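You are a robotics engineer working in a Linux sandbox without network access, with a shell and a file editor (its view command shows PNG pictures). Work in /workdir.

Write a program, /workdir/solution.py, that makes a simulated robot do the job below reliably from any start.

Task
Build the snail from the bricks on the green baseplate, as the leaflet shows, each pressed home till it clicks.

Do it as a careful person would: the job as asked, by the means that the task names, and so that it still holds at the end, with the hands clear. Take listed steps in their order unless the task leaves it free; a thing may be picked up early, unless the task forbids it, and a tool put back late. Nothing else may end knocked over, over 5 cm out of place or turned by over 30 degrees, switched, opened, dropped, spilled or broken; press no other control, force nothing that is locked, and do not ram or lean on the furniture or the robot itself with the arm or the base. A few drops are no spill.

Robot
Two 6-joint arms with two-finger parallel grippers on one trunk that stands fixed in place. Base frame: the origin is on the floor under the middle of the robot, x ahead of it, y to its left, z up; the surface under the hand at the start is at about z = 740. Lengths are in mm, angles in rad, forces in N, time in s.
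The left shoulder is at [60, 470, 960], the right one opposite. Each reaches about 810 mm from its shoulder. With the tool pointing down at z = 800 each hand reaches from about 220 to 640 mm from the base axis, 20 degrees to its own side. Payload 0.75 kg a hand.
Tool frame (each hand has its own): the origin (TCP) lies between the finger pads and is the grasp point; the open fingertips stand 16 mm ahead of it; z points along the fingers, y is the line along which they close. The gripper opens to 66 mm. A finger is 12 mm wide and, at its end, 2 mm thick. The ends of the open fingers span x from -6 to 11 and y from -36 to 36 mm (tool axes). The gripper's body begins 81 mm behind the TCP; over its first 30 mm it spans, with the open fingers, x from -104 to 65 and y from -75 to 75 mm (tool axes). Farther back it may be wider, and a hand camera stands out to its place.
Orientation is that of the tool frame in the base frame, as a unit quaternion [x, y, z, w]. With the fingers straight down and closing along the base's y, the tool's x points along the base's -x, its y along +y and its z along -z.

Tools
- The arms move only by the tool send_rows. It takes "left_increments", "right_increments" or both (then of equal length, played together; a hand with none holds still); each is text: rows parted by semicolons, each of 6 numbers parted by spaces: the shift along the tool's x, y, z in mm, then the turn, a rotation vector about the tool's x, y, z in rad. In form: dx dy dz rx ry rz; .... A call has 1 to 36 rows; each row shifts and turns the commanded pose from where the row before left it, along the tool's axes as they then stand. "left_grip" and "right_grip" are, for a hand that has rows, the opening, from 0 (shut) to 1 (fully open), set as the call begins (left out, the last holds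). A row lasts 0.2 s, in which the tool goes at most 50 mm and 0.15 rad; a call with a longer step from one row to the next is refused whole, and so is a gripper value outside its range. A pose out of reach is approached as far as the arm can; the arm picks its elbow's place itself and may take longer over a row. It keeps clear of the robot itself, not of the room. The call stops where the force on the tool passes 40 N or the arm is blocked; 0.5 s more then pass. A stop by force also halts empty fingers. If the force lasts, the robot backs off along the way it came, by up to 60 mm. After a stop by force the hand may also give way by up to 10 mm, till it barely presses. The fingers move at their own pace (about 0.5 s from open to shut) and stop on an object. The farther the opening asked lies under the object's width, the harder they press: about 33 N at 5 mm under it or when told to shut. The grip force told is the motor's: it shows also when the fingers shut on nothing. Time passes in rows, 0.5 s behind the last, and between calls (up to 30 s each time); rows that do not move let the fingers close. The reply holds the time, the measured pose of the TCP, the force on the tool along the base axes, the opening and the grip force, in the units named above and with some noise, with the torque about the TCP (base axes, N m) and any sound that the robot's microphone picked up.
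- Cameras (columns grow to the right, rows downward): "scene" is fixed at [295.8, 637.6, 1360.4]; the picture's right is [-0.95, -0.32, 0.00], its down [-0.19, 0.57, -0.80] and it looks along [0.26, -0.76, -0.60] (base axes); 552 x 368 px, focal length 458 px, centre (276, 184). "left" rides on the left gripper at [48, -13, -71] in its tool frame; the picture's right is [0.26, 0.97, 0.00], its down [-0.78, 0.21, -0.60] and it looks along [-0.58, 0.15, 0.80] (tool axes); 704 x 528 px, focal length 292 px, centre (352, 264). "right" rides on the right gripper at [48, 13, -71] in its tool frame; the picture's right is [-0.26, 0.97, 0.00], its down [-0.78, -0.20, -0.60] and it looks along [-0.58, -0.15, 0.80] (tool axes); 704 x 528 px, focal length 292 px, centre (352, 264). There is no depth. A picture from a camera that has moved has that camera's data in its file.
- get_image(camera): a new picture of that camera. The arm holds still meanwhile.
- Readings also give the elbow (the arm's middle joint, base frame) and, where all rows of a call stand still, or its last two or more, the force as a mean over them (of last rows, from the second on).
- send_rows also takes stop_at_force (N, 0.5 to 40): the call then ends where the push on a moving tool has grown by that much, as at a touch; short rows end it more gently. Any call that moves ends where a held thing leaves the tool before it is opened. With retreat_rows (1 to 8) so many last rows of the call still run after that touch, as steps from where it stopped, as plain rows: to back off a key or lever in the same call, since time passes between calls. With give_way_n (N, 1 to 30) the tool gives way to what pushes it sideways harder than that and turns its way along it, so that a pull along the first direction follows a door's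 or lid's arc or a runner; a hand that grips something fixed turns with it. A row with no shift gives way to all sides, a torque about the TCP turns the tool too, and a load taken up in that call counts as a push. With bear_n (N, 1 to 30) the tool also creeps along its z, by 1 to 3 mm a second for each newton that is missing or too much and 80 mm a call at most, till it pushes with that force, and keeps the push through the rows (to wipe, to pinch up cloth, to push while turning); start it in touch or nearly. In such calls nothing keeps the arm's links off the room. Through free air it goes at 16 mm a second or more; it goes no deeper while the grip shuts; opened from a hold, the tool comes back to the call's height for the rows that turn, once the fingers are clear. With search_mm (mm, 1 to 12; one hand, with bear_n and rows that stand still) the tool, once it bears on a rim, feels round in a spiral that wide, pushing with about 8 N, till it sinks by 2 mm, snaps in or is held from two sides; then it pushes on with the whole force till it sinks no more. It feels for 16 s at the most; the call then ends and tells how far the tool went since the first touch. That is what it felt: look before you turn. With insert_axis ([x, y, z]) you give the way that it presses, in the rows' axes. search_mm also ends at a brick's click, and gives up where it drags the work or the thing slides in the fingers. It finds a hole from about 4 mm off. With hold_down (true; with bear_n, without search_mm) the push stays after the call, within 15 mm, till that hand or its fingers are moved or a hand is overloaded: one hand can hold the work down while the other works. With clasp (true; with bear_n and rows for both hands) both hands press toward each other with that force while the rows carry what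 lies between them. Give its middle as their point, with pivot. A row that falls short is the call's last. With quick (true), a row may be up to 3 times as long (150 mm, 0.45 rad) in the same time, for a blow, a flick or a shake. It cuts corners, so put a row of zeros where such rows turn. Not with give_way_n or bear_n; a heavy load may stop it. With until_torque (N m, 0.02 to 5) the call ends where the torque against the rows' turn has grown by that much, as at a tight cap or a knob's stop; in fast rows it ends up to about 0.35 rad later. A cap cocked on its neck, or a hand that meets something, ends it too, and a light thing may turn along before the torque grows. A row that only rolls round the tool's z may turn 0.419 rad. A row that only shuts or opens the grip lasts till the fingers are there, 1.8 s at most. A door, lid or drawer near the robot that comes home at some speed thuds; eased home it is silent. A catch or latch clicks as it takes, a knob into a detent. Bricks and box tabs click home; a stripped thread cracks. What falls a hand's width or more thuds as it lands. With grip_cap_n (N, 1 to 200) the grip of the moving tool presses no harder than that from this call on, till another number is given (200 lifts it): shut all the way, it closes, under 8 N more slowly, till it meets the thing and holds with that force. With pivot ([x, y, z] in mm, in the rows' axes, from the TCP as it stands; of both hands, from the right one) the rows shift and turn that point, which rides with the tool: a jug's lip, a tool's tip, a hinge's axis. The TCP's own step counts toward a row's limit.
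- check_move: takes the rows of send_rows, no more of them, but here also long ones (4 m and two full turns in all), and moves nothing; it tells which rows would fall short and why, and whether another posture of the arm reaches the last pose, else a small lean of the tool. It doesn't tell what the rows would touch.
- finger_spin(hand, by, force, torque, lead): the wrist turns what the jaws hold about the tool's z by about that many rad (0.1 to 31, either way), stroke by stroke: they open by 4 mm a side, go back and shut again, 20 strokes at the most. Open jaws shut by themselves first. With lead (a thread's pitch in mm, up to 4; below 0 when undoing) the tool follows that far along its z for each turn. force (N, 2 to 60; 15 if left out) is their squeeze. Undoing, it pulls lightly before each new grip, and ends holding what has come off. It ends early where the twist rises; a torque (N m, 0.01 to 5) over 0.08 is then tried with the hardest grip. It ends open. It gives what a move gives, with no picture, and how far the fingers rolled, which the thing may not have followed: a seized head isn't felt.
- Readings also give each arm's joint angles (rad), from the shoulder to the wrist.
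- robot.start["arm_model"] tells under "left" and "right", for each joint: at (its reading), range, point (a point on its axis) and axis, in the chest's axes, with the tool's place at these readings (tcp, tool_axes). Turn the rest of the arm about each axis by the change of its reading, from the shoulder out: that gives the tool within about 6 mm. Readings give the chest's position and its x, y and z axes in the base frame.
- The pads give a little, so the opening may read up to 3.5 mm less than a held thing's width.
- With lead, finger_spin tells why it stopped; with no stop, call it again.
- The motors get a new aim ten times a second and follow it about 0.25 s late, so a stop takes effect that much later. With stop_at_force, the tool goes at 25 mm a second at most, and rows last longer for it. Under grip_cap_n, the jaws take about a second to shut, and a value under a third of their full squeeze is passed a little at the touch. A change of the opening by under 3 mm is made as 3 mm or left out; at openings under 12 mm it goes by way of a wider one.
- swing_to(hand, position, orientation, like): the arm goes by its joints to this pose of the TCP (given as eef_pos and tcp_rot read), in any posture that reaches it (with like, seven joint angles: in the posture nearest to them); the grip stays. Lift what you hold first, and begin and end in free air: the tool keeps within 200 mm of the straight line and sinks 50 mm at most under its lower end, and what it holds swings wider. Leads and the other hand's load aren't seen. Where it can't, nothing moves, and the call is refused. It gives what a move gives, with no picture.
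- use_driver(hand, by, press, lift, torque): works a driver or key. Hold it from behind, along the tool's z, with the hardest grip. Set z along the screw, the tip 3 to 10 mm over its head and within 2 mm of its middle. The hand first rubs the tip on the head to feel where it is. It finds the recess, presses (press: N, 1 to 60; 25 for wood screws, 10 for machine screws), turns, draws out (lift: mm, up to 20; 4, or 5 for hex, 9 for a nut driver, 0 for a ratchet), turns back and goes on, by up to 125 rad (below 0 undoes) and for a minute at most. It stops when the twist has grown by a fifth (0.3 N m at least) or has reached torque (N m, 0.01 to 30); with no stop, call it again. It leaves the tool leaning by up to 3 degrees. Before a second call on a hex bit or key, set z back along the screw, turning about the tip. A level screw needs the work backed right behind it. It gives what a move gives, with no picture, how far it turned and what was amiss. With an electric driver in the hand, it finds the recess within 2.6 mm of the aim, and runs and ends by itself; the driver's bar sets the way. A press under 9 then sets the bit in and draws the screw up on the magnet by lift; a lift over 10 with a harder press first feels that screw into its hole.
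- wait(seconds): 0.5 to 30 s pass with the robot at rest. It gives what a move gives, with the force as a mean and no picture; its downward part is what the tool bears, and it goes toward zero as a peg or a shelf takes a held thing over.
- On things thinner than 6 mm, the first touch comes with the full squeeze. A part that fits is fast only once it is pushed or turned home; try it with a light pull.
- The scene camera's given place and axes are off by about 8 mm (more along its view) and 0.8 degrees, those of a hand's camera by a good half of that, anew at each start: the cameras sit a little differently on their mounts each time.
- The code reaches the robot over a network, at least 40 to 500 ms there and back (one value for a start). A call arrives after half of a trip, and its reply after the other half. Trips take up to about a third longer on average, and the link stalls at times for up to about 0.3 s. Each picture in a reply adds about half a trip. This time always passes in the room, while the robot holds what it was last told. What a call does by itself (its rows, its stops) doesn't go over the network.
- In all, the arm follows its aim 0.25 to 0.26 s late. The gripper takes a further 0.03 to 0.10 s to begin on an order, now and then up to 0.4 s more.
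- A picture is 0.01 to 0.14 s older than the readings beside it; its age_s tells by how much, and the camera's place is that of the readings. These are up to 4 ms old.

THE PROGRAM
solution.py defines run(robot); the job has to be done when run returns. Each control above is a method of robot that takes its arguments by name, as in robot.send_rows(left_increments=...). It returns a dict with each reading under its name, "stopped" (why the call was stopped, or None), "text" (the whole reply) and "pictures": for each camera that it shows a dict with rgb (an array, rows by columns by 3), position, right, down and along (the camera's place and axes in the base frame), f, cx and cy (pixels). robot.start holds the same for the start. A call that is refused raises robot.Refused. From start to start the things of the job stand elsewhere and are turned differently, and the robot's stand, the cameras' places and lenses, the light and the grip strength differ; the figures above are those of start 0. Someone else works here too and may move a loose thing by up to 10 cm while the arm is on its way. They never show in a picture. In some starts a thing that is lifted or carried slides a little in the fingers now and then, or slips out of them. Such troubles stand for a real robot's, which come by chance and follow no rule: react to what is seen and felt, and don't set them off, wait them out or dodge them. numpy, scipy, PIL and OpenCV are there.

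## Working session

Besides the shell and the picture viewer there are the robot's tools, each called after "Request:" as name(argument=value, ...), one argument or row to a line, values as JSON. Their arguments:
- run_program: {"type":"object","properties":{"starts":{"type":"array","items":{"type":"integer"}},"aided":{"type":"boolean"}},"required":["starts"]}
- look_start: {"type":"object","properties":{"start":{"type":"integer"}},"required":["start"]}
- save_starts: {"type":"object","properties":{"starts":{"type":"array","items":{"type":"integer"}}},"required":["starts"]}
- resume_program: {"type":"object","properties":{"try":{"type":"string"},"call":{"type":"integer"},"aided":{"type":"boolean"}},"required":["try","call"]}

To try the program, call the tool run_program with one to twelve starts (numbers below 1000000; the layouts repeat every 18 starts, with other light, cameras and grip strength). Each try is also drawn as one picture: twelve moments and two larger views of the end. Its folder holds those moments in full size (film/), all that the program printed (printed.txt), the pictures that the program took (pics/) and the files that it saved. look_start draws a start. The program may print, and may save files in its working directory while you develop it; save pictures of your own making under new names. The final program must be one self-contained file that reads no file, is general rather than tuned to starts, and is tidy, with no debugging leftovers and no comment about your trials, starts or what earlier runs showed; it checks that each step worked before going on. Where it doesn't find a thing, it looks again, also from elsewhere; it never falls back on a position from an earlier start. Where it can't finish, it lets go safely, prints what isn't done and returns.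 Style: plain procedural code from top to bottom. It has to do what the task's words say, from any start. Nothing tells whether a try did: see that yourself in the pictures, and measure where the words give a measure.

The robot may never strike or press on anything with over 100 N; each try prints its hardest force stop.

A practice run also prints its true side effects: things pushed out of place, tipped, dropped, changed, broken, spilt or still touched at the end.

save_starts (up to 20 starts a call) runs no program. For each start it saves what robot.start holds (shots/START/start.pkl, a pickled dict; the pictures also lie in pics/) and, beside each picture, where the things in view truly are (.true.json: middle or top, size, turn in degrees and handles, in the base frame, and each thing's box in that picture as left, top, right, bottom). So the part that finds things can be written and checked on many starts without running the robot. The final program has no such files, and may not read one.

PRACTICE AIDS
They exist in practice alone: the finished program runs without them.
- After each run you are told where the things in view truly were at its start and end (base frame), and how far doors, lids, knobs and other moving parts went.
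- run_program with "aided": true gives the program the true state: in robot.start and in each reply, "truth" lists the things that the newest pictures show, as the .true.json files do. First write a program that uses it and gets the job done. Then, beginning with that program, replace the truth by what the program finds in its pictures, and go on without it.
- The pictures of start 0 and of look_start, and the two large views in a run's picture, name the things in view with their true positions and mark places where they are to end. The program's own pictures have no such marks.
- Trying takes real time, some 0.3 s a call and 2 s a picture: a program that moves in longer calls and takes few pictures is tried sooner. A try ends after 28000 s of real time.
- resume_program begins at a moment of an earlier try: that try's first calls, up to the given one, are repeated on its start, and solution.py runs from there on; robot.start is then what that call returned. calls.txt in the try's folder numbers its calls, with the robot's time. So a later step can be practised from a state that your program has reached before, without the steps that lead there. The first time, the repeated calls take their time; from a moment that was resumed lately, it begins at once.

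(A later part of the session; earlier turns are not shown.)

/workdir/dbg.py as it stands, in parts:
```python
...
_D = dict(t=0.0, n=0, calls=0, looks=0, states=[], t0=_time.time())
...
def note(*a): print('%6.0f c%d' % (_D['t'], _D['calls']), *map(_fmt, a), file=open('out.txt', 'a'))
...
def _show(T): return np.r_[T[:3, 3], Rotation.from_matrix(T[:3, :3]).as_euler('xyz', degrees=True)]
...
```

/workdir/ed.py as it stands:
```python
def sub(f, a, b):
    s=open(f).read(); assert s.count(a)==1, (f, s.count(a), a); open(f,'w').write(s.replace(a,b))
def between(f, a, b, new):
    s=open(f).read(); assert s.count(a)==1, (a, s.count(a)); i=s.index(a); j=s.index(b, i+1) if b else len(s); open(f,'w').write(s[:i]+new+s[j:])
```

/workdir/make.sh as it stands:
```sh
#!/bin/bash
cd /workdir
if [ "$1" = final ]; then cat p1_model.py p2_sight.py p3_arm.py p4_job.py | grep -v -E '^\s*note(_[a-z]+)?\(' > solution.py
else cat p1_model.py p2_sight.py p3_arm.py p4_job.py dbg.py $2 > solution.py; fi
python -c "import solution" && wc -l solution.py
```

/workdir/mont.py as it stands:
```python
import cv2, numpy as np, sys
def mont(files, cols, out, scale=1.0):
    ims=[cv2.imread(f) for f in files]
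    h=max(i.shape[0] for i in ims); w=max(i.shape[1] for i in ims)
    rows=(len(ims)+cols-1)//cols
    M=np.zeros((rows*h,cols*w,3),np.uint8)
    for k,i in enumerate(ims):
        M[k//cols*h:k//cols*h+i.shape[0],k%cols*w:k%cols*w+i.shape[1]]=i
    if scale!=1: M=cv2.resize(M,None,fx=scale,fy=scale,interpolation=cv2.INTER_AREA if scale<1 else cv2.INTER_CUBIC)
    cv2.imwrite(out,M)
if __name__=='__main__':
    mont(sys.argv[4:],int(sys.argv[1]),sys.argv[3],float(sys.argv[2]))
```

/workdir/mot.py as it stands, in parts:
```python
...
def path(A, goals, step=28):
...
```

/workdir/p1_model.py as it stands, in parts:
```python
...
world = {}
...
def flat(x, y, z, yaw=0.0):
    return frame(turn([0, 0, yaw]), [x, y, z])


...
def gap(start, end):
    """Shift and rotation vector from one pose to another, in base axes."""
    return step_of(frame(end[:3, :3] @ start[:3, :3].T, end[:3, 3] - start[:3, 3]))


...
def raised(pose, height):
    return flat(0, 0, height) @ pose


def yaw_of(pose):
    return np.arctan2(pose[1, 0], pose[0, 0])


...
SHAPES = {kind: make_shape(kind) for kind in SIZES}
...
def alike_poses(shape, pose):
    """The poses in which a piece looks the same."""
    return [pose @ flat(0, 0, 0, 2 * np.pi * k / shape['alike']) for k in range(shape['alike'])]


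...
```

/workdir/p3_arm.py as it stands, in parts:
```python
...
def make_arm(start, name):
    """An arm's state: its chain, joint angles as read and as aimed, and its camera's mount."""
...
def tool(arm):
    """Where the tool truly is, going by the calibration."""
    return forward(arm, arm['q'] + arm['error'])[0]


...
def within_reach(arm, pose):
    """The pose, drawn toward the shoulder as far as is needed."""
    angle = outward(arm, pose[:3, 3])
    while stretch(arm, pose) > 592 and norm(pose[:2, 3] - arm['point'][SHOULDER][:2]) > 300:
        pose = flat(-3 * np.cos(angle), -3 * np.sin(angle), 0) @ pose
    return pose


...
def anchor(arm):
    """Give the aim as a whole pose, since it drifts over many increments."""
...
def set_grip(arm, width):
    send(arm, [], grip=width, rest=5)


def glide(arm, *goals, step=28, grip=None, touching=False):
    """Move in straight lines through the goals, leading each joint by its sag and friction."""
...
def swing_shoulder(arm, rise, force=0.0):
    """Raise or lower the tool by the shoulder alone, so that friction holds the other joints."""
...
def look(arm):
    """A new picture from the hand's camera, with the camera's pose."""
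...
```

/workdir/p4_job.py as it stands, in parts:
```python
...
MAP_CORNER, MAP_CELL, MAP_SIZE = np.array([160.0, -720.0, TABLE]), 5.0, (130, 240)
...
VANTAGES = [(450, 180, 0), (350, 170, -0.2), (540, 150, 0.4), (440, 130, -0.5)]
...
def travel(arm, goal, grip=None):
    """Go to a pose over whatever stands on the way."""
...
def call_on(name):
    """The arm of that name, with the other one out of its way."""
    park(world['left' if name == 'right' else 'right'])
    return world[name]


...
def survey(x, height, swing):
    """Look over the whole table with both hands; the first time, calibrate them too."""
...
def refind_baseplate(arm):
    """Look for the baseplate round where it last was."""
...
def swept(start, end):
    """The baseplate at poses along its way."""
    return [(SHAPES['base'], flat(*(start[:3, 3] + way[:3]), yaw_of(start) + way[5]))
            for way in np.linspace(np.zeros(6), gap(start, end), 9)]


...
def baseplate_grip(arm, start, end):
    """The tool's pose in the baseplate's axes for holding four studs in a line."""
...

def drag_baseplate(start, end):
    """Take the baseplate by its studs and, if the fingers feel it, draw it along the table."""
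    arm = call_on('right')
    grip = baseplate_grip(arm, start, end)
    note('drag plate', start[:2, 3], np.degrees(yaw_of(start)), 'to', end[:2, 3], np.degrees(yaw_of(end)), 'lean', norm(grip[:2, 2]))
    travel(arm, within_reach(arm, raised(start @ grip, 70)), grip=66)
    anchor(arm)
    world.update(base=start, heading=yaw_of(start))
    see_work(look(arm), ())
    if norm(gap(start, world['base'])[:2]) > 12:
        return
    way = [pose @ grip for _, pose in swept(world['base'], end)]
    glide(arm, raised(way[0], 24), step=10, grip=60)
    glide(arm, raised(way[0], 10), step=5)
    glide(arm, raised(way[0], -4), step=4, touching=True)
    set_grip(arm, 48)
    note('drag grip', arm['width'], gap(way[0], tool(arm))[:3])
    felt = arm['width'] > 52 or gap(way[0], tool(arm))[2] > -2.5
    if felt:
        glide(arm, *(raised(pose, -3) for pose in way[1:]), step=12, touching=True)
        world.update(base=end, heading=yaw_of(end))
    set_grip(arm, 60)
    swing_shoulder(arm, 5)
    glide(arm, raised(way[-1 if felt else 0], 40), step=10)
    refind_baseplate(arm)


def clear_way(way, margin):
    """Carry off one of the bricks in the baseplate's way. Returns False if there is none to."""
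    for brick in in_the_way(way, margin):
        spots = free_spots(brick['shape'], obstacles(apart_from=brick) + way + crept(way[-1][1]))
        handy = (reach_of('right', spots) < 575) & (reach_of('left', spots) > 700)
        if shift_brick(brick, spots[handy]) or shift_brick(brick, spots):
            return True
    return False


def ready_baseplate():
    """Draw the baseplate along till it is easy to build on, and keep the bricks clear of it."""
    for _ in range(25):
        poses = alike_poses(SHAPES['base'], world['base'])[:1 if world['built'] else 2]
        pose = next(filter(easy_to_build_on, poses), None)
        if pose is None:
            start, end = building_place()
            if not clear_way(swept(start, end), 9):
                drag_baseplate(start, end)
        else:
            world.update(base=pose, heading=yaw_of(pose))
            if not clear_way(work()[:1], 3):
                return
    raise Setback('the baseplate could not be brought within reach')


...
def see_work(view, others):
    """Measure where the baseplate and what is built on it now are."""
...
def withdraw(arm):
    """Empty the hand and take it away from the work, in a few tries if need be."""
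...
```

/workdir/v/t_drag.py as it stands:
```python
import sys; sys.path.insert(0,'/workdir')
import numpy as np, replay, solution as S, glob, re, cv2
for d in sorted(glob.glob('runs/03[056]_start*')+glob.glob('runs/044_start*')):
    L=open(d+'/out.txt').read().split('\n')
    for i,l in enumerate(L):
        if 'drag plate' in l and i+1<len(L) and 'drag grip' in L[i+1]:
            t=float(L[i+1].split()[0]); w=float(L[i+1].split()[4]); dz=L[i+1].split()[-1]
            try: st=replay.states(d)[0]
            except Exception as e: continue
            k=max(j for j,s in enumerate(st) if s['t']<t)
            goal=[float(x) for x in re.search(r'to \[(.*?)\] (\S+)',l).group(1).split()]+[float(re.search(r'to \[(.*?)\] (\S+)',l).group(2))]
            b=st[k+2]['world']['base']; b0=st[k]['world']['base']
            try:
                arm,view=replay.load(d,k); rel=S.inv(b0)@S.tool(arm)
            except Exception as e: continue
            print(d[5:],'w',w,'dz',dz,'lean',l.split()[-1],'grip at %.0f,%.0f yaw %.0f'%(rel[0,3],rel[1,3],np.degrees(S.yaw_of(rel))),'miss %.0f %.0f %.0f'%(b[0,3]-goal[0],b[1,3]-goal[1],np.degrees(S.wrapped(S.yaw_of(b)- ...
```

```bash
cd /workdir; ls runs/047_start115/pics/*.png | xargs -n1 basename | sort -n | tr '\n' ' '; echo; awk '{printf "%s:%s:%s ", $1, $2, substr($4,1,4)}' runs/047_start115/calls.txt | cut -c1-2200
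```

```text
000_left.png 000_right.png 000_scene.png 005_right.png 007_right.png 009_right.png 012_right.png 014_right.png 016_right.png 019_right.png 021_right.png 026_left.png 029_left.png 031_left.png 033_left.png 036_left.png 039_left.png 041_left.png 044_left.png 046_left.png 049_left.png 051_left.png 054_left.png 059_right.png 081_right.png 093_right.png 095_right.png 097_right.png 100_right.png 104_right.png 106_right.png 109_right.png 111_right.png 113_right.png 118_right.png 120_right.png 123_right.png 125_right.png 127_right.png 132_right.png 134_right.png 136_right.png 139_right.png 141_right.png 145_right.png 148_right.png 150_right.png 152_right.png 154_right.png 159_right.png 161_right.png 163_right.png 166_right.png 168_right.png 172_right.png 174_right.png 177_right.png 179_right.png 181_right.png 185_right.png 188_right.png 190_right.png 192_right.png 194_right.png 199_right.png 201_right.png 203_right.png 205_right.png 207_right.png 212_right.png 214_right.png 216_right.png 218_right.png 221_right.png 225_right.png 227_right.png 229_right.png 231_right.png 234_right.png 238_right.png 240_right.png 242_right.png 244_right.png 247_right.png 251_right.png 253_right.png 255_right.png 257_right.png 260_right.png 
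1:4.2:send 2:5.0:swin 3:10.6:send 4:10.6:get_ 5:12.2:send 6:12.3:get_ 7:13.9:send 8:14.0:get_ 9:15.6:send 10:15.7:get_ 11:17.3:send 12:17.4:get_ 13:19.0:send 14:19.1:get_ 15:26.0:send 16:26.1:get_ 17:30.1:send 18:30.2:get_ 19:55.5:send 20:56.3:swin 21:58.9:send 22:59.0:get_ 23:60.6:send 24:60.6:get_ 25:62.3:send 26:62.4:get_ 27:64.0:send 28:64.1:get_ 29:65.8:send 30:65.8:get_ 31:73.8:send 32:73.9:get_ 33:77.3:send 34:77.4:get_ 35:80.0:send 36:80.1:get_ 37:83.3:send 38:83.3:get_ 39:87.5:send 40:87.6:get_ 41:90.9:send 42:91.0:get_ 43:93.7:send 44:93.8:get_ 45:120.8:send 46:123.2:send 47:124.0:swin 48:124.0:get_ 49:127.0:send 50:128.5:send 51:129.9:send 52:131.7:send 53:133.3:send 54:135.6:send 55:137.8:send 56:139.2:send 57:140.4:send 58:141.3:send 59:142.3:send 60:143.3:send 61:144.5:send 62:145.7:send 63:147.2:send 64:151.9:send 65:152.7:swin 66:152.8:get_ 67:154.9:send 68:156.3:send 69:157.9:send 70:159.6:send 71:162.0:send 72:163.8:send 73:165.4:send 74:166.9:send 75:170.8:send 76:170.8:get_ 77:174.1:send 78:174.2:get_ 79:178.6:send 80:178.7:get_ 81:182.2:send 82:182.3:get_ 83:184.5:send 84:185.7:send 85:187.4:send 86:187.5:get_ 87:190.8:send 88:190.8:get_ 89:194.4:send 90:194.4:get_ 91:199.1:send 92:199.2:get_ 93:201.8:send 94:201.9:get_ 95:204.9:send 96:206.1:send 97:207.8:send 98:207.9:get_ 99:214.6:send 100:214.6:get_ 101:218.0:send 102:218.1:get_ 103:222.8:send 104:222.8:get_ 105:225.7:send 106:225.8:get_ 107:227.9:send 108:229.1:send 109:230.9:send 110:230.9:get_ 111:236.2:send 112:236.2:get_ 113:239.7:send 114:239.7:get_ 115:244.1:send 116:244.1:get_ 117:247.7:send 118:247.8:get_ 119:250.6:send 120:251.8:send 121:253.5:send 122:253.6:get_ 123:259.0:send 124:259.1:get_ 125:262.3:send 126:262.4:get_ 127:266.8:send 128:266.9:get_ 129:270.6:send 130:270.7:get_ 131:272.6:send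 132:273.7:send 133:275.5:send 134:275.6:get_ 135:281.2:send 136:281.3:get_ 137:284.7:send 138:284.7:get_ 139:289.1:send 140:289.2:get_ 141:292.7:send 142:292.8:get_ 143:295.6:send 144:296.8:send 145:298.6:send 146:298.6:get_ 147:304.1:send 148:304.2:get_ 149:307.4:send 150:307.5:get_ 151:311.8:send 152:311.9:get_ 153:315.5:send 154:315.6:get_ 155:318.6:send 156:319.7:send 157:321.5:send
```

View /workdir/runs/047_start115/film.png

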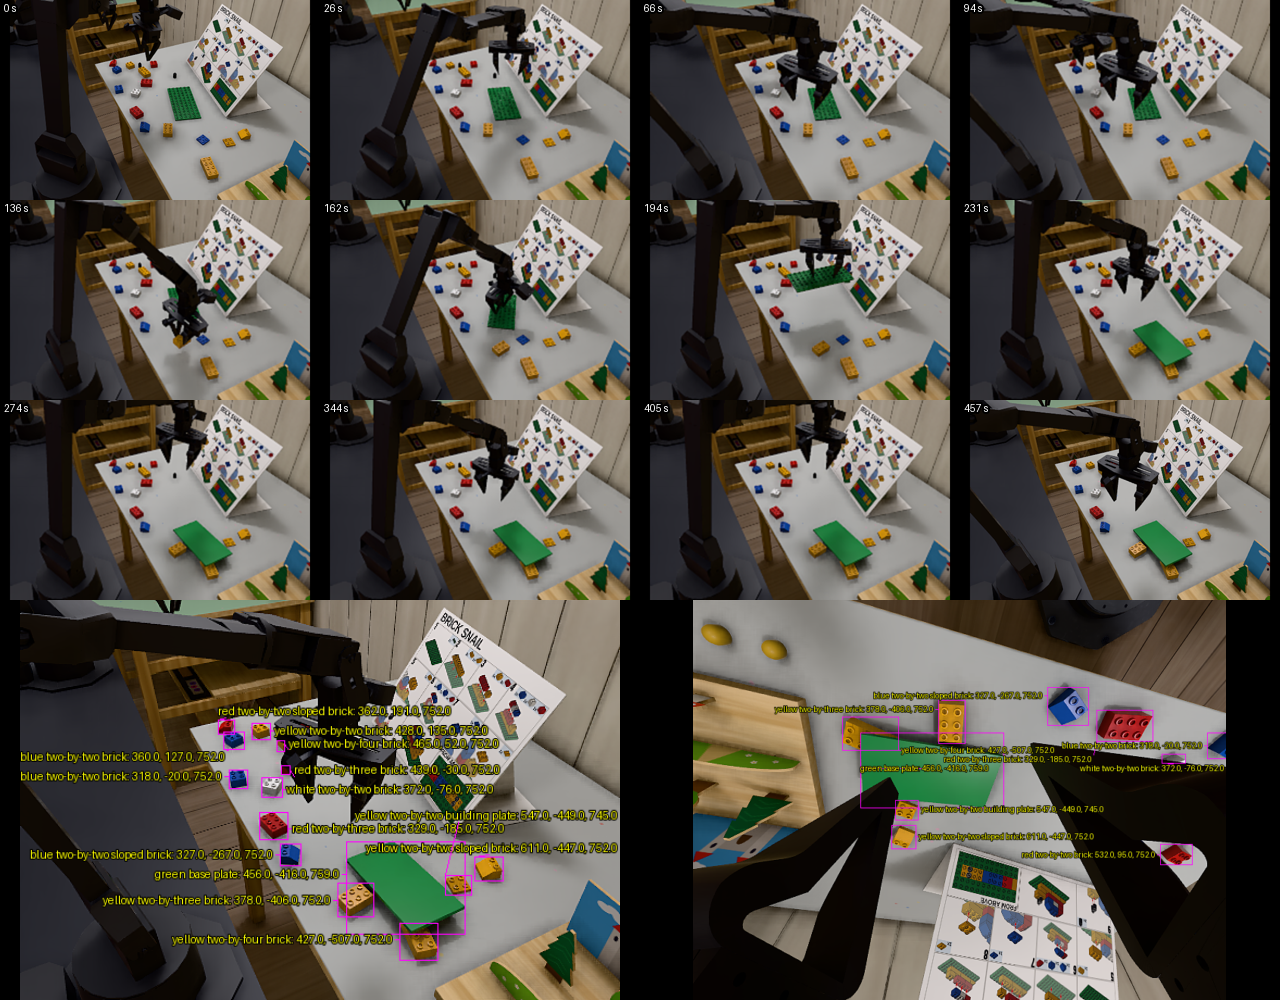

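```bash
cd /workdir && python mont.py 3 0.85 v/a.png runs/047_start115/pics/{081,093,095}_right.png; cat > solution.py <<'EOF'
def show(tag, r):
    print(tag, *[(k, r.get('right_' + k)) for k in ('eef_pos', 'gripper_width', 'grasp_force', 'wrist_force')], [t for t in r.get('truth', []) if 'base plate' in t['name']])
def run(robot):
    show('start', robot.start)
    show('pic', robot.get_image(camera='right'))
EOF
```

```text
(no output)
```

View /workdir/v/a.png

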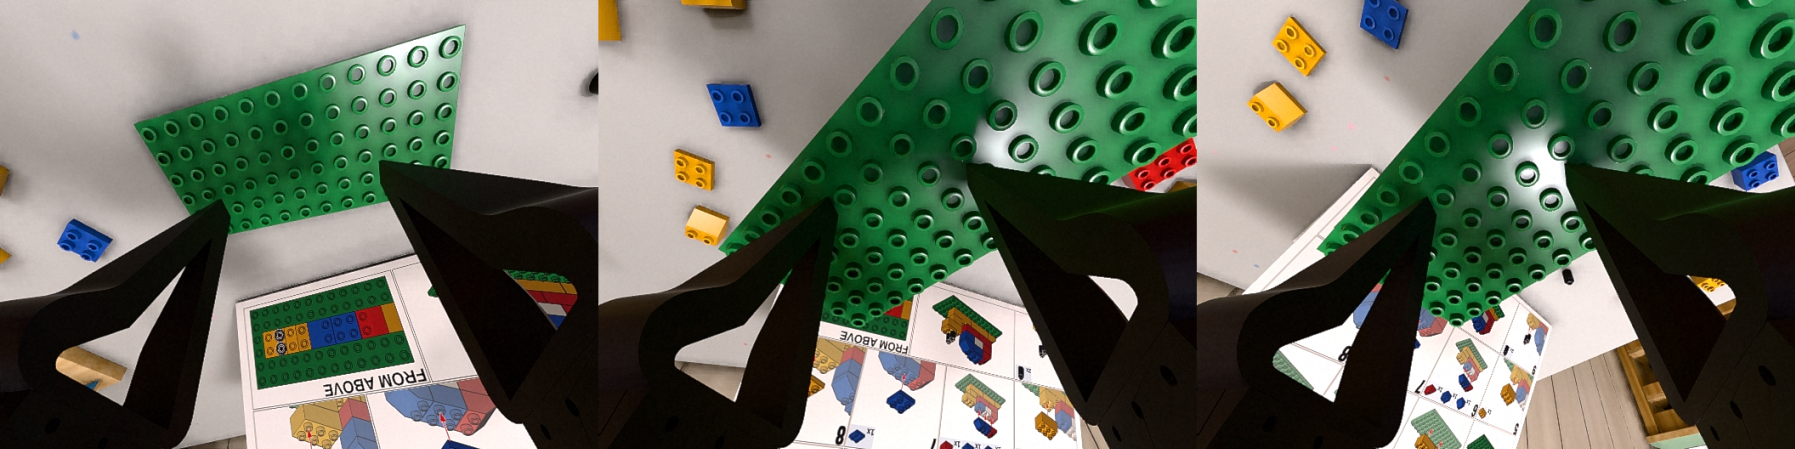

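Request:
resume_program(
  try="047_start115",
  call=70,
  aided=true,
)

```text
start 115: the program ran to its end; ended at 160 s after 1 calls; force stops 0; side effects: snail is still touched; picture: runs/048_start115/film.png
truly, at the start (base frame, mm): green base plate middle [517.0, -205.0, 745.0], turned -109.0 degrees; yellow two-by-two sloped brick middle [611.0, -447.0, 752.0], turned 162.0 degrees; yellow two-by-four brick middle [465.0, 52.0, 752.0], turned -85.0 degrees; yellow two-by-four brick middle [427.0, -507.0, 752.0], turned -103.0 degrees; red two-by-three brick middle [439.0, -30.0, 752.0], turned -31.0 degrees; red two-by-three brick middle [329.0, -185.0, 752.0], turned -80.0 degrees; yellow two-by-two brick middle [428.0, 135.0, 752.0], turned 98.0 degrees; red two-by-two brick middle [532.0, 95.0, 752.0], turned -105.0 degrees; white two-by-two brick middle [372.0, -76.0, 752.0], turned 134.0 degrees; blue two-by-two brick middle [318.0, -20.0, 752.0], turned 80.0 degrees; yellow two-by-three brick middle [391.0, -316.0, 752.0], turned 61.0 degrees; red two-by-two sloped brick middle [362.0, 191.0, 752.0], turned 151.0 degrees; blue two-by-two brick middle [360.0, 127.0, 752.0], turned -164.0 degrees; blue two-by-two sloped brick middle [327.0, -267.0, 752.0], turned -30.0 degrees; blue two-by-two building plate middle [477.0, -402.0, 745.0], turned -78.0 degrees; yellow two-by-two building plate middle [547.0, -449.0, 745.0], turned -102.0 degrees
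truly, at the end (base frame, mm): green base plate middle [523.0, -198.0, 745.0], turned -109.0 degrees; yellow two-by-two sloped brick middle [611.0, -447.0, 752.0], turned 162.0 degrees; yellow two-by-four brick middle [465.0, 52.0, 752.0], turned -85.0 degrees; yellow two-by-four brick middle [427.0, -507.0, 752.0], turned -103.0 degrees; red two-by-three brick middle [439.0, -30.0, 752.0], turned -31.0 degrees; red two-by-three brick middle [329.0, -185.0, 752.0], turned -80.0 degrees; yellow two-by-two brick middle [428.0, 135.0, 752.0], turned 98.0 degrees; red two-by-two brick middle [532.0, 95.0, 752.0], turned -105.0 degrees; white two-by-two brick middle [372.0, -76.0, 752.0], turned 134.0 degrees; blue two-by-two brick middle [318.0, -20.0, 752.0], turned 80.0 degrees; yellow two-by-three brick middle [390.0, -406.0, 752.0], turned 11.0 degrees; red two-by-two sloped brick middle [362.0, 191.0, 752.0], turned 151.0 degrees; blue two-by-two brick middle [360.0, 127.0, 752.0], turned -164.0 degrees; blue two-by-two sloped brick middle [327.0, -267.0, 752.0], turned -30.0 degrees; blue two-by-two building plate middle [477.0, -402.0, 745.0], turned -78.0 degrees; yellow two-by-two building plate middle [547.0, -449.0, 745.0], turned -102.0 degrees
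start ('eef_pos', [510.6, -195.2, 766.9]) ('gripper_width', 47.8) ('grasp_force', 0.4) ('wrist_force', [-6.6, -4.5, 7.4]) [{'name': 'green base plate', 'centre': [523.0, -198.0, 745.0], 'size': [192.0, 96.0, 11.0], 'yaw': -109.0, 'tilt': 0, 'foot_top_z': [740.0, 751.0]}]
pic ('eef_pos', None) ('gripper_width', None) ('grasp_force', None) ('wrist_force', None) [{'name': 'green base plate', 'centre': [523.0, -198.0, 745.0], 'size': [192.0, 96.0, 11.0], 'yaw': -109.0, 'tilt': 0, 'foot_top_z': [740.0, 751.0]}]
```

Request:
resume_program(
  try="047_start115",
  call=72,
  aided=true,
)

```text
start 115: the program ran to its end; ended at 164 s after 1 calls; force stops 0; side effects: snail is still touched; picture: runs/049_start115/film.png
truly, at the start (base frame, mm): green base plate middle [517.0, -205.0, 745.0], turned -109.0 degrees; yellow two-by-two sloped brick middle [611.0, -447.0, 752.0], turned 162.0 degrees; yellow two-by-four brick middle [465.0, 52.0, 752.0], turned -85.0 degrees; yellow two-by-four brick middle [427.0, -507.0, 752.0], turned -103.0 degrees; red two-by-three brick middle [439.0, -30.0, 752.0], turned -31.0 degrees; red two-by-three brick middle [329.0, -185.0, 752.0], turned -80.0 degrees; yellow two-by-two brick middle [428.0, 135.0, 752.0], turned 98.0 degrees; red two-by-two brick middle [532.0, 95.0, 752.0], turned -105.0 degrees; white two-by-two brick middle [372.0, -76.0, 752.0], turned 134.0 degrees; blue two-by-two brick middle [318.0, -20.0, 752.0], turned 80.0 degrees; yellow two-by-three brick middle [391.0, -316.0, 752.0], turned 61.0 degrees; red two-by-two sloped brick middle [362.0, 191.0, 752.0], turned 151.0 degrees; blue two-by-two brick middle [360.0, 127.0, 752.0], turned -164.0 degrees; blue two-by-two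 sloped brick middle [327.0, -267.0, 752.0], turned -30.0 degrees; blue two-by-two building plate middle [477.0, -402.0, 745.0], turned -78.0 degrees; yellow two-by-two building plate middle [547.0, -449.0, 745.0], turned -102.0 degrees
truly, at the end (base frame, mm): green base plate middle [490.0, -244.0, 747.0], turned -124.0 degrees; yellow two-by-two sloped brick middle [611.0, -447.0, 752.0], turned 162.0 degrees; yellow two-by-four brick middle [465.0, 52.0, 752.0], turned -85.0 degrees; yellow two-by-four brick middle [427.0, -507.0, 752.0], turned -103.0 degrees; red two-by-three brick middle [439.0, -30.0, 752.0], turned -31.0 degrees; red two-by-three brick middle [329.0, -185.0, 752.0], turned -80.0 degrees; yellow two-by-two brick middle [428.0, 135.0, 752.0], turned 98.0 degrees; red two-by-two brick middle [532.0, 95.0, 752.0], turned -105.0 degrees; white two-by-two brick middle [372.0, -76.0, 752.0], turned 134.0 degrees; blue two-by-two brick middle [318.0, -20.0, 752.0], turned 80.0 degrees; yellow two-by-three brick middle [390.0, -406.0, 752.0], turned 11.0 degrees; red two-by-two sloped brick middle [362.0, 191.0, 752.0], turned 151.0 degrees; blue two-by-two brick middle [360.0, 127.0, 752.0], turned -164.0 degrees; blue two-by-two sloped brick middle [327.0, -267.0, 752.0], turned -30.0 degrees; blue two-by-two building plate middle [477.0, -402.0, 745.0], turned -78.0 degrees; yellow two-by-two building plate middle [547.0, -449.0, 745.0], turned -102.0 degrees
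start ('eef_pos', [478.6, -242.8, 765.8]) ('gripper_width', 57.3) ('grasp_force', 0.0) ('wrist_force', [4.1, 2.0, -2.1]) [{'name': 'green base plate', 'centre': [490.0, -244.0, 747.0], 'size': [192.0, 96.0, 11.0], 'yaw': -124.0, 'tilt': 0, 'foot_top_z': [741.0, 752.0]}]
pic ('eef_pos', None) ('gripper_width', None) ('grasp_force', None) ('wrist_force', None) [{'name': 'green base plate', 'centre': [490.0, -244.0, 747.0], 'size': [192.0, 96.0, 11.0], 'yaw': -124.0, 'tilt': 0, 'foot_top_z': [741.0, 752.0]}]
```

```bash
cd /workdir && ./make.sh dev && python v/t_drag.py 2>/dev/null > v/drags.txt; awk '{print $1,$3,$5,$7,$10,$12,$14,$15,$16}' v/drags.txt | sed 's/_start/:/; s/\]//' | column -c 200; grep -h "drag grip" runs/0{30,35,36,44}_start*/out.txt | awk '{print $5,$6,$7,$8}' | sort -n | head -12; grep -n -B2 -A8 "^FINGER\|^TIP" p1_model.py | head -30
```

```text
2136 solution.py
48.00 [3.0 0.5 -0.1]
48.10 [0.7 -0.5 -5.7]
48.10 [0.9 2.6 -0.9]
48.30 [0.5 0.1 -0.5]
48.30 [1.5 1.9 0.9]
48.30 [2.9 1.8 -0.4]
48.90 [0.5 2.2 2.8]
49.00 [0.9 1.8 0.4]
56.20 [-0.3 1.0 -1.4]
56.30 [0.3 0.5 -2.5]
56.40 [-0.7 -1.1 -2.7]
56.40 [-0.9 -0.7 -1.9]
59-# ---------------------------------------------------------------- the hand
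60-
61:TIP = 16.0
62:FINGER_CORNERS = np.array([[7, -34.4, TIP], [7, 34.4, TIP]])
63-# Sections of a finger in tool axes: z, x from and to, and y from and to beyond the opening.
64:FINGER = np.array([[TIP, -6, 7, 0.8, 3], [-39, -14, 18, 3, 25], [-54, -16, 31, 6, 36],
65-                   [-75, -20, 31, 10, 40]])
66-# What a joint's aim leads it by at rest, and what friction adds either way.
67-SAG = np.array([0.7, -25, -8, 0, 6, 2]) / 1000
68-FRICTION = np.array([2.8, 19, 6, 2.7, 4.3, 2.8]) / 1000
69-# Stiffness of the shoulder and the elbow, in N mm per rad.
70-SHOULDER_STIFFNESS, ELBOW_STIFFNESS = 220e3, 315e3
71-
72-# All that is known of the robot and the table.bash: column: command not found
```

```bash
cd /workdir && wc -l v/drags.txt && awk '{print $1,$3,$5,$7,$10,$12,$14,$15,$16}' v/drags.txt | sed 's/_start/:/; s/\]//' | paste - - ; grep -h "drag grip" runs/0{30,35,36,44}_start*/out.txt | awk '$5>52{print $6,$7}' | tr -d '[' | awk '{n=sqrt($1*$1+$2*$2); printf "%.1f ", n}'
```

```text
47 v/drags.txt
030:20 56.4 -1.7 0.00 1,10 90 3 2 -0	030:21 56.6 -1.4 0.43 -2,4 -90 40 186 -44
030:21 49.0 0.4 0.00 -0,6 -90 2 6 -6	030:22 56.5 -2.6 0.00 0,9 90 2 1 -0
030:23 56.6 -2.2 0.15 -24,-1 180 2 2 -0	030:26 56.4 -1.4 0.43 0,4 -90 130 96 -60
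030:26 56.4 -1.9 0.15 -24,-1 -180 3 3 -0	030:29 56.2 -1.4 0.00 -2,9 91 2 2 0
030:30 56.6 -1.4 0.30 -47,10 90 4 4 0	030:33 56.5 -1.6 0.00 2,9 90 0 3 0
030:34 56.7 -1.4 0.00 -0,8 90 1 1 0	030:36 56.7 -2.0 0.15 0,8 90 3 2 0
035:37 56.6 -1.2 0.00 0,8 90 1 1 0	035:42 56.4 -0.6 0.00 0,10 90 2 2 -0
035:43 56.4 -2.4 0.00 -1,9 90 1 1 0	035:45 48.3 -0.4 0.56 -33,0 -90 2 5 0
035:49 56.7 -1.6 0.00 -1,8 90 4 1 -0	035:50 56.6 -1.3 0.00 -3,6 90 2 5 0
035:52 56.4 -1.5 0.00 0,8 90 2 2 0	035:53 56.5 -2.2 0.15 -6,2 -180 -0 -1 0
035:54 56.3 -2.5 0.15 -1,7 90 3 0 0	035:57 56.4 -1.9 0.30 -17,8 -90 -1 0 -0
035:66 48.3 0.9 0.30 -47,10 90 -6 26 22	036:38 56.6 -1.6 0.00 -1,11 90 3 2 1
036:40 56.4 -1.9 0.00 -2,8 90 0 1 -0	036:41 56.6 -2.2 0.15 -7,0 180 3 1 -0
036:44 56.6 -1.8 0.30 -34,5 -90 3 2 -0	036:47 56.5 -1.4 0.00 -1,10 90 1 1 -0
036:51 48.9 2.8 0.00 1,8 90 -6 8 20	036:55 56.4 -0.5 0.00 -2,9 90 -1 2 0
036:60 56.5 -1.7 0.00 -0,10 90 4 2 -0	036:61 56.6 -2.3 0.00 -0,10 90 3 1 1
036:63 48.0 -0.1 0.56 -32,-0 -90 5 7 0	036:67 56.6 -2.3 0.00 0,9 90 3 -1 -0
036:70 56.5 -1.4 0.00 0,10 90 2 1 0	044:101 56.5 -1.9 0.00 2,10 90 3 1 -0
044:90 56.6 -2.5 0.15 1,8 90 3 1 0	044:91 56.5 -1.6 0.00 1,11 90 2 2 0
044:92 56.4 -1.9 0.00 -0,11 90 2 3 0	044:93 48.3 -0.5 0.43 -3,3 -90 -2 7 -5
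044:94 56.5 -2.1 0.00 -1,9 90 1 1 0	044:95 48.1 -5.7 0.00 -39,1 180 67 2 30
044:95 56.6 -2.3 0.00 -0,6 90 1 2 -0	044:96 56.8 -1.5 0.00 -1,7 90 2 2 -0
044:97 56.4 -2.7 0.00 -0,10 90 3 -1 0	044:98 56.6 -1.8 0.30 -32,8 -90 2 1 -0
044:99 48.1 -0.9 0.56 -33,0 -90 9 6 0	
0.9 2.3 0.8 1.1 1.7 1.1 1.0 3.6 1.4 0.8 1.5 1.4 1.0 1.2 0.1 1.9 1.6 1.5 0.6 0.6 0.5 0.5 0.9 2.1 1.4 2.8 0.8 0.3 1.2 1.4 0.9 0.5 1.3 1.7 1.2 1.9 2.1 1.3 2.5 
```

```bash
cd /workdir && cat > solution.py <<'EOF'
def show(tag, robot, r):
    t = [(t['centre'], t['yaw'], t['tilt']) for t in robot.get_image(camera='right').get('truth', []) if 'base plate' in t['name']]
    print(tag, *[r.get('right_' + k) for k in ('eef_pos', 'gripper_width')], t)
def run(robot):
    still = '; '.join(['0 0 0 0 0 0'] * 5)
    show('start', robot, robot.start)
    r = robot.send_rows(right_increments='; '.join(['0 0 -5 0 0 0'] * 6 + ['0 0 0 0 0 0'] * 2))
    show('lifted', robot, r)
    for _ in range(4):
        r = robot.send_rows(right_increments=still, right_grip=1.0)
        show('opened', robot, r)
        if r['right_gripper_width'] > 64:
            break
        r = robot.send_rows(right_increments=still, right_grip=(r['right_gripper_width'] - 3) / 66)
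        show('eased', robot, r)
    r = robot.send_rows(right_increments='; '.join(['0 0 -10 0 0 0'] * 3 + ['0 0 0 0 0 0'] * 2))
    show('high', robot, r)
EOF
```

```text
(no output)
```

Request:
resume_program(
  try="047_start115",
  call=71,
  aided=true,
)

```text
start 115: the program ran to its end; ended at 168 s after 7 calls; force stops 0; side effects: none; picture: runs/050_start115/film.png
truly, at the start (base frame, mm): green base plate middle [517.0, -205.0, 745.0], turned -109.0 degrees; yellow two-by-two sloped brick middle [611.0, -447.0, 752.0], turned 162.0 degrees; yellow two-by-four brick middle [465.0, 52.0, 752.0], turned -85.0 degrees; yellow two-by-four brick middle [427.0, -507.0, 752.0], turned -103.0 degrees; red two-by-three brick middle [439.0, -30.0, 752.0], turned -31.0 degrees; red two-by-three brick middle [329.0, -185.0, 752.0], turned -80.0 degrees; yellow two-by-two brick middle [428.0, 135.0, 752.0], turned 98.0 degrees; red two-by-two brick middle [532.0, 95.0, 752.0], turned -105.0 degrees; white two-by-two brick middle [372.0, -76.0, 752.0], turned 134.0 degrees; blue two-by-two brick middle [318.0, -20.0, 752.0], turned 80.0 degrees; yellow two-by-three brick middle [391.0, -316.0, 752.0], turned 61.0 degrees; red two-by-two sloped brick middle [362.0, 191.0, 752.0], turned 151.0 degrees; blue two-by-two brick middle [360.0, 127.0, 752.0], turned -164.0 degrees; blue two-by-two sloped brick middle [327.0, -267.0, 752.0], turned -30.0 degrees; blue two-by-two building plate middle [477.0, -402.0, 745.0], turned -78.0 degrees; yellow two-by-two building plate middle [547.0, -449.0, 745.0], turned -102.0 degrees
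truly, at the end (base frame, mm): green base plate middle [493.0, -244.0, 745.0], turned -125.0 degrees; yellow two-by-two sloped brick middle [611.0, -447.0, 752.0], turned 162.0 degrees; yellow two-by-four brick middle [465.0, 52.0, 752.0], turned -85.0 degrees; yellow two-by-four brick middle [427.0, -507.0, 752.0], turned -103.0 degrees; red two-by-three brick middle [439.0, -30.0, 752.0], turned -31.0 degrees; red two-by-three brick middle [329.0, -185.0, 752.0], turned -80.0 degrees; yellow two-by-two brick middle [428.0, 135.0, 752.0], turned 98.0 degrees; red two-by-two brick middle [532.0, 95.0, 752.0], turned -105.0 degrees; white two-by-two brick middle [372.0, -76.0, 752.0], turned 134.0 degrees; blue two-by-two brick middle [318.0, -20.0, 752.0], turned 80.0 degrees; yellow two-by-three brick middle [390.0, -406.0, 752.0], turned 11.0 degrees; red two-by-two sloped brick middle [362.0, 191.0, 752.0], turned 151.0 degrees; blue two-by-two brick middle [360.0, 127.0, 752.0], turned -164.0 degrees; blue two-by-two sloped brick middle [327.0, -267.0, 752.0], turned -30.0 degrees; blue two-by-two building plate middle [477.0, -402.0, 745.0], turned -78.0 degrees; yellow two-by-two building plate middle [547.0, -449.0, 745.0], turned -102.0 degrees
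start [477.9, -242.9, 762.9] 47.7 [([493.0, -243.0, 745.0], -125.0, 0)]
lifted [475.7, -244.7, 788.3] 47.7 [([493.0, -244.0, 745.0], -125.0, 0)]
opened [476.1, -244.6, 789.2] 65.7 [([493.0, -244.0, 745.0], -125.0, 0)]
high [474.1, -245.7, 817.3] 65.7 [([493.0, -244.0, 745.0], -125.0, 0)]
```

Request:
resume_program(
  try="047_start115",
  call=72,
  aided=true,
)

```text
start 115: the program ran to its end; ended at 178 s after 11 calls; force stops 0; side effects: none; picture: runs/051_start115/film.png
truly, at the start (base frame, mm): green base plate middle [517.0, -205.0, 745.0], turned -109.0 degrees; yellow two-by-two sloped brick middle [611.0, -447.0, 752.0], turned 162.0 degrees; yellow two-by-four brick middle [465.0, 52.0, 752.0], turned -85.0 degrees; yellow two-by-four brick middle [427.0, -507.0, 752.0], turned -103.0 degrees; red two-by-three brick middle [439.0, -30.0, 752.0], turned -31.0 degrees; red two-by-three brick middle [329.0, -185.0, 752.0], turned -80.0 degrees; yellow two-by-two brick middle [428.0, 135.0, 752.0], turned 98.0 degrees; red two-by-two brick middle [532.0, 95.0, 752.0], turned -105.0 degrees; white two-by-two brick middle [372.0, -76.0, 752.0], turned 134.0 degrees; blue two-by-two brick middle [318.0, -20.0, 752.0], turned 80.0 degrees; yellow two-by-three brick middle [391.0, -316.0, 752.0], turned 61.0 degrees; red two-by-two sloped brick middle [362.0, 191.0, 752.0], turned 151.0 degrees; blue two-by-two brick middle [360.0, 127.0, 752.0], turned -164.0 degrees; blue two-by-two sloped brick middle [327.0, -267.0, 752.0], turned -30.0 degrees; blue two-by-two building plate middle [477.0, -402.0, 745.0], turned -78.0 degrees; yellow two-by-two building plate middle [547.0, -449.0, 745.0], turned -102.0 degrees
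truly, at the end (base frame, mm): green base plate middle [487.0, -245.0, 745.0], turned -124.0 degrees; yellow two-by-two sloped brick middle [611.0, -447.0, 752.0], turned 162.0 degrees; yellow two-by-four brick middle [465.0, 52.0, 752.0], turned -85.0 degrees; yellow two-by-four brick middle [427.0, -507.0, 752.0], turned -103.0 degrees; red two-by-three brick middle [439.0, -30.0, 752.0], turned -31.0 degrees; red two-by-three brick middle [329.0, -185.0, 752.0], turned -80.0 degrees; yellow two-by-two brick middle [428.0, 135.0, 752.0], turned 98.0 degrees; red two-by-two brick middle [532.0, 95.0, 752.0], turned -105.0 degrees; white two-by-two brick middle [372.0, -76.0, 752.0], turned 134.0 degrees; blue two-by-two brick middle [318.0, -20.0, 752.0], turned 80.0 degrees; yellow two-by-three brick middle [390.0, -406.0, 752.0], turned 11.0 degrees; red two-by-two sloped brick middle [362.0, 191.0, 752.0], turned 151.0 degrees; blue two-by-two brick middle [360.0, 127.0, 752.0], turned -164.0 degrees; blue two-by-two sloped brick middle [327.0, -267.0, 752.0], turned -30.0 degrees; blue two-by-two building plate middle [477.0, -402.0, 745.0], turned -78.0 degrees; yellow two-by-two building plate middle [547.0, -449.0, 745.0], turned -102.0 degrees
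start [478.6, -242.8, 765.8] 57.3 [([490.0, -244.0, 747.0], -124.0, 0)]
lifted [476.3, -244.4, 789.4] 57.3 [([487.0, -245.0, 770.0], -124.0, 0)]
opened [476.2, -244.7, 791.0] 57.3 [([487.0, -245.0, 772.0], -124.0, 0)]
eased [476.1, -245.0, 791.5] 54.3 [([487.0, -245.0, 745.0], -124.0, 0)]
opened [476.3, -244.6, 792.1] 66.0 [([487.0, -245.0, 745.0], -124.0, 0)]
high [473.5, -245.9, 817.1] 66.0 [([487.0, -245.0, 745.0], -124.0, 0)]
```

```bash
cd /workdir && cat > v/e21.py <<'EOF'
import sys; sys.path.insert(0, '/workdir')
s = open('p4_job.py').read()
a, b = s.index('def drag_baseplate('), s.index('def clear_way(')
s = s[:a] + '''def leave_baseplate(arm, pose):
    """Rise from the studs. Fingers that then cannot open have the baseplate caught on them."""
    if arm['width'] > 52:
        set_grip(arm, 60)
    swing_shoulder(arm, 5)
    glide(arm, raised(pose, 14), step=5)
    for easing in (3, 4, 6, 8):
        set_grip(arm, 66)
        if arm['width'] > 64:
            break
        note('CAUGHT', arm['width'])
        set_grip(arm, arm['width'] - easing)
    glide(arm, raised(pose, 40), step=10)


def drag_baseplate(start, end, tries):
    """Take the baseplate by its studs and draw it along the table.

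    Fingers that miss the studs try a little aside the next time. Where they keep missing them,
    or lean too much to get between them, they draw the baseplate by pressing on it.
    """
    arm = call_on('right')
    grip = baseplate_grip(arm, start, end) @ flat(0, (0, 1.5, -1.5)[tries % 3], 0)
    note('drag plate', start[:2, 3], np.degrees(yaw_of(start)), 'to', end[:2, 3], np.degrees(yaw_of(end)), 'lean', norm(grip[:2, 2]))
    travel(arm, within_reach(arm, raised(start @ grip, 70)), grip=66)
    anchor(arm)
    world.update(base=start, heading=yaw_of(start))
    see_work(look(arm), ())
    if norm(gap(start, world['base'])[:2]) > 12:
        return
    way = [pose @ grip for _, pose in swept(world['base'], end)]
    glide(arm, raised(way[0], 24), step=10, grip=60)
    glide(arm, raised(way[0], 10), step=5)
    glide(arm, raised(way[0], -4), step=4, touching=True)
    set_grip(arm, 48)
    note('drag grip', arm['width'], gap(way[0], tool(arm))[:3])
    pressing = gap(way[0], tool(arm))[2] > -2.5
    if arm['width'] > 52 or (pressing and (tries > 2 or norm(grip[:2, 2]) > 0.35)):
        glide(arm, *(raised(pose, -3) for pose in way[1:]), step=12, touching=True)
        world.update(base=end, heading=yaw_of(end))
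        leave_baseplate(arm, way[-1])
    else:
        leave_baseplate(arm, way[0])
    refind_baseplate(arm)


''' + s[b:]
old = '''    for _ in range(25):
        poses = alike_poses(SHAPES['base'], world['base'])'''
assert s.count(old) == 1
s = s.replace(old, '''    drags = 0
''' + old)
old = '''                drag_baseplate(start, end)
'''
assert s.count(old) == 1
s = s.replace(old, '''                drag_baseplate(start, end, drags)
                drags += 1
''')
open('p4_job.py', 'w').write(s)
EOF
grep -q "def leave_baseplate" p4_job.py || python v/e21.py; grep -n -A20 "^def ready_baseplate" p4_job.py; cat make.sh
```

```text
699:def ready_baseplate():
700-    """Draw the baseplate along till it is easy to build on, and keep the bricks clear of it."""
701-    drags = 0
702-    for _ in range(25):
703-        poses = alike_poses(SHAPES['base'], world['base'])[:1 if world['built'] else 2]
704-        pose = next(filter(easy_to_build_on, poses), None)
705-        if pose is None:
706-            start, end = building_place()
707-            if not clear_way(swept(start, end), 9):
708-                drag_baseplate(start, end, drags)
709-                drags += 1
710-        else:
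711-            world.update(base=pose, heading=yaw_of(pose))
712-            if not clear_way(work()[:1], 3):
713-                return
714-    raise Setback('the baseplate could not be brought within reach')
715-
716-
717-# ---------------------------------------------------------------- building
718-
719-def see_held(arm, view):
#!/bin/bash
cd /workdir
if [ "$1" = final ]; then cat p1_model.py p2_sight.py p3_arm.py p4_job.py | grep -v -E '^\s*note(_[a-z]+)?\(' > solution.py
else cat p1_model.py p2_sight.py p3_arm.py p4_job.py dbg.py $2 > solution.py; fi
python -c "import solution" && wc -l solution.py
```

```bash
cd /workdir && cat > v/e22.py <<'EOF'
import sys; sys.path.insert(0, '/workdir')
from ed import sub
sub('p4_job.py', '''def leave_baseplate(arm, pose):''', '''def leave_baseplate(arm):''')
sub('p4_job.py', '''    if arm['width'] > 52:
        set_grip(arm, 60)
    swing_shoulder(arm, 5)
    glide(arm, raised(pose, 14), step=5)
''', '''    low = tool(arm)
    if arm['width'] > 52:
        set_grip(arm, 60)
    swing_shoulder(arm, 5)
    glide(arm, within_reach(arm, raised(low, 16)), step=5)
''')
sub('p4_job.py', '''    glide(arm, raised(pose, 40), step=10)


def drag''', '''    glide(arm, within_reach(arm, raised(low, 42)), step=10)


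def drag''')
sub('p4_job.py', '''    if arm['width'] > 52 or (pressing and (tries > 2 or norm(grip[:2, 2]) > 0.35)):
        glide(arm, *(raised(pose, -3) for pose in way[1:]), step=12, touching=True)
        world.update(base=end, heading=yaw_of(end))
        leave_baseplate(arm, way[-1])
    else:
        leave_baseplate(arm, way[0])
''', '''    try:
        if arm['width'] > 52 or (pressing and (tries > 2 or norm(grip[:2, 2]) > 0.35)):
            glide(arm, *(raised(pose, -3) for pose in way[1:]), step=12, touching=True)
            world.update(base=end, heading=yaw_of(end))
    finally:
        leave_baseplate(arm)
''')
EOF
python v/e22.py; cat > v/x_miss.py <<'EOF'

# experiment: only the survey and the drag; the grip is put off on purpose
_grip, _count = baseplate_grip, [0]
def baseplate_grip(arm, start, end):
    _count[0] += 1
    off = _D['off'] if _count[0] <= _D['wrong'] else 0
    note('offset', off)
    return _grip(arm, start, end) @ flat(0, off, 0)
def run(robot):
    world.clear()
    world.update(robot=robot, base=None, heading=0.0, loose=[], fallen=[], built=[], on_place=None, clicks=0, bare=np.zeros(MAP_SIZE[::-1], bool))
    for name in ('left', 'right'):
        world[name] = make_arm(robot.start, name)
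    k = int(abs(robot.start['right_eef_pos'][0]) * 10 + abs(robot.start['left_eef_pos'][1]) * 10)
    _D['off'], _D['wrong'] = [(3.0, 9), (-3.0, 9), (6.0, 9), (-6.0, 9), (4.0, 1), (-4.0, 1)][k % 6]
    survey(*VANTAGES[0])
    try:
        ready_baseplate()
    except Setback as s:
        note('SETBACK', s)
    note('END base', _show(world['base'])[[0, 1, 2, 5]])
    withdraw(world['right'])
    print(''.join(l[:110].rstrip() + '\n' for l in open('out.txt') if any(w in l for w in ('offset', 'drag', 'CAUGHT', 'SETBACK', 'END', '>>'))))
EOF
./make.sh dev v/x_miss.py
```

```text
2181 solution.py
```

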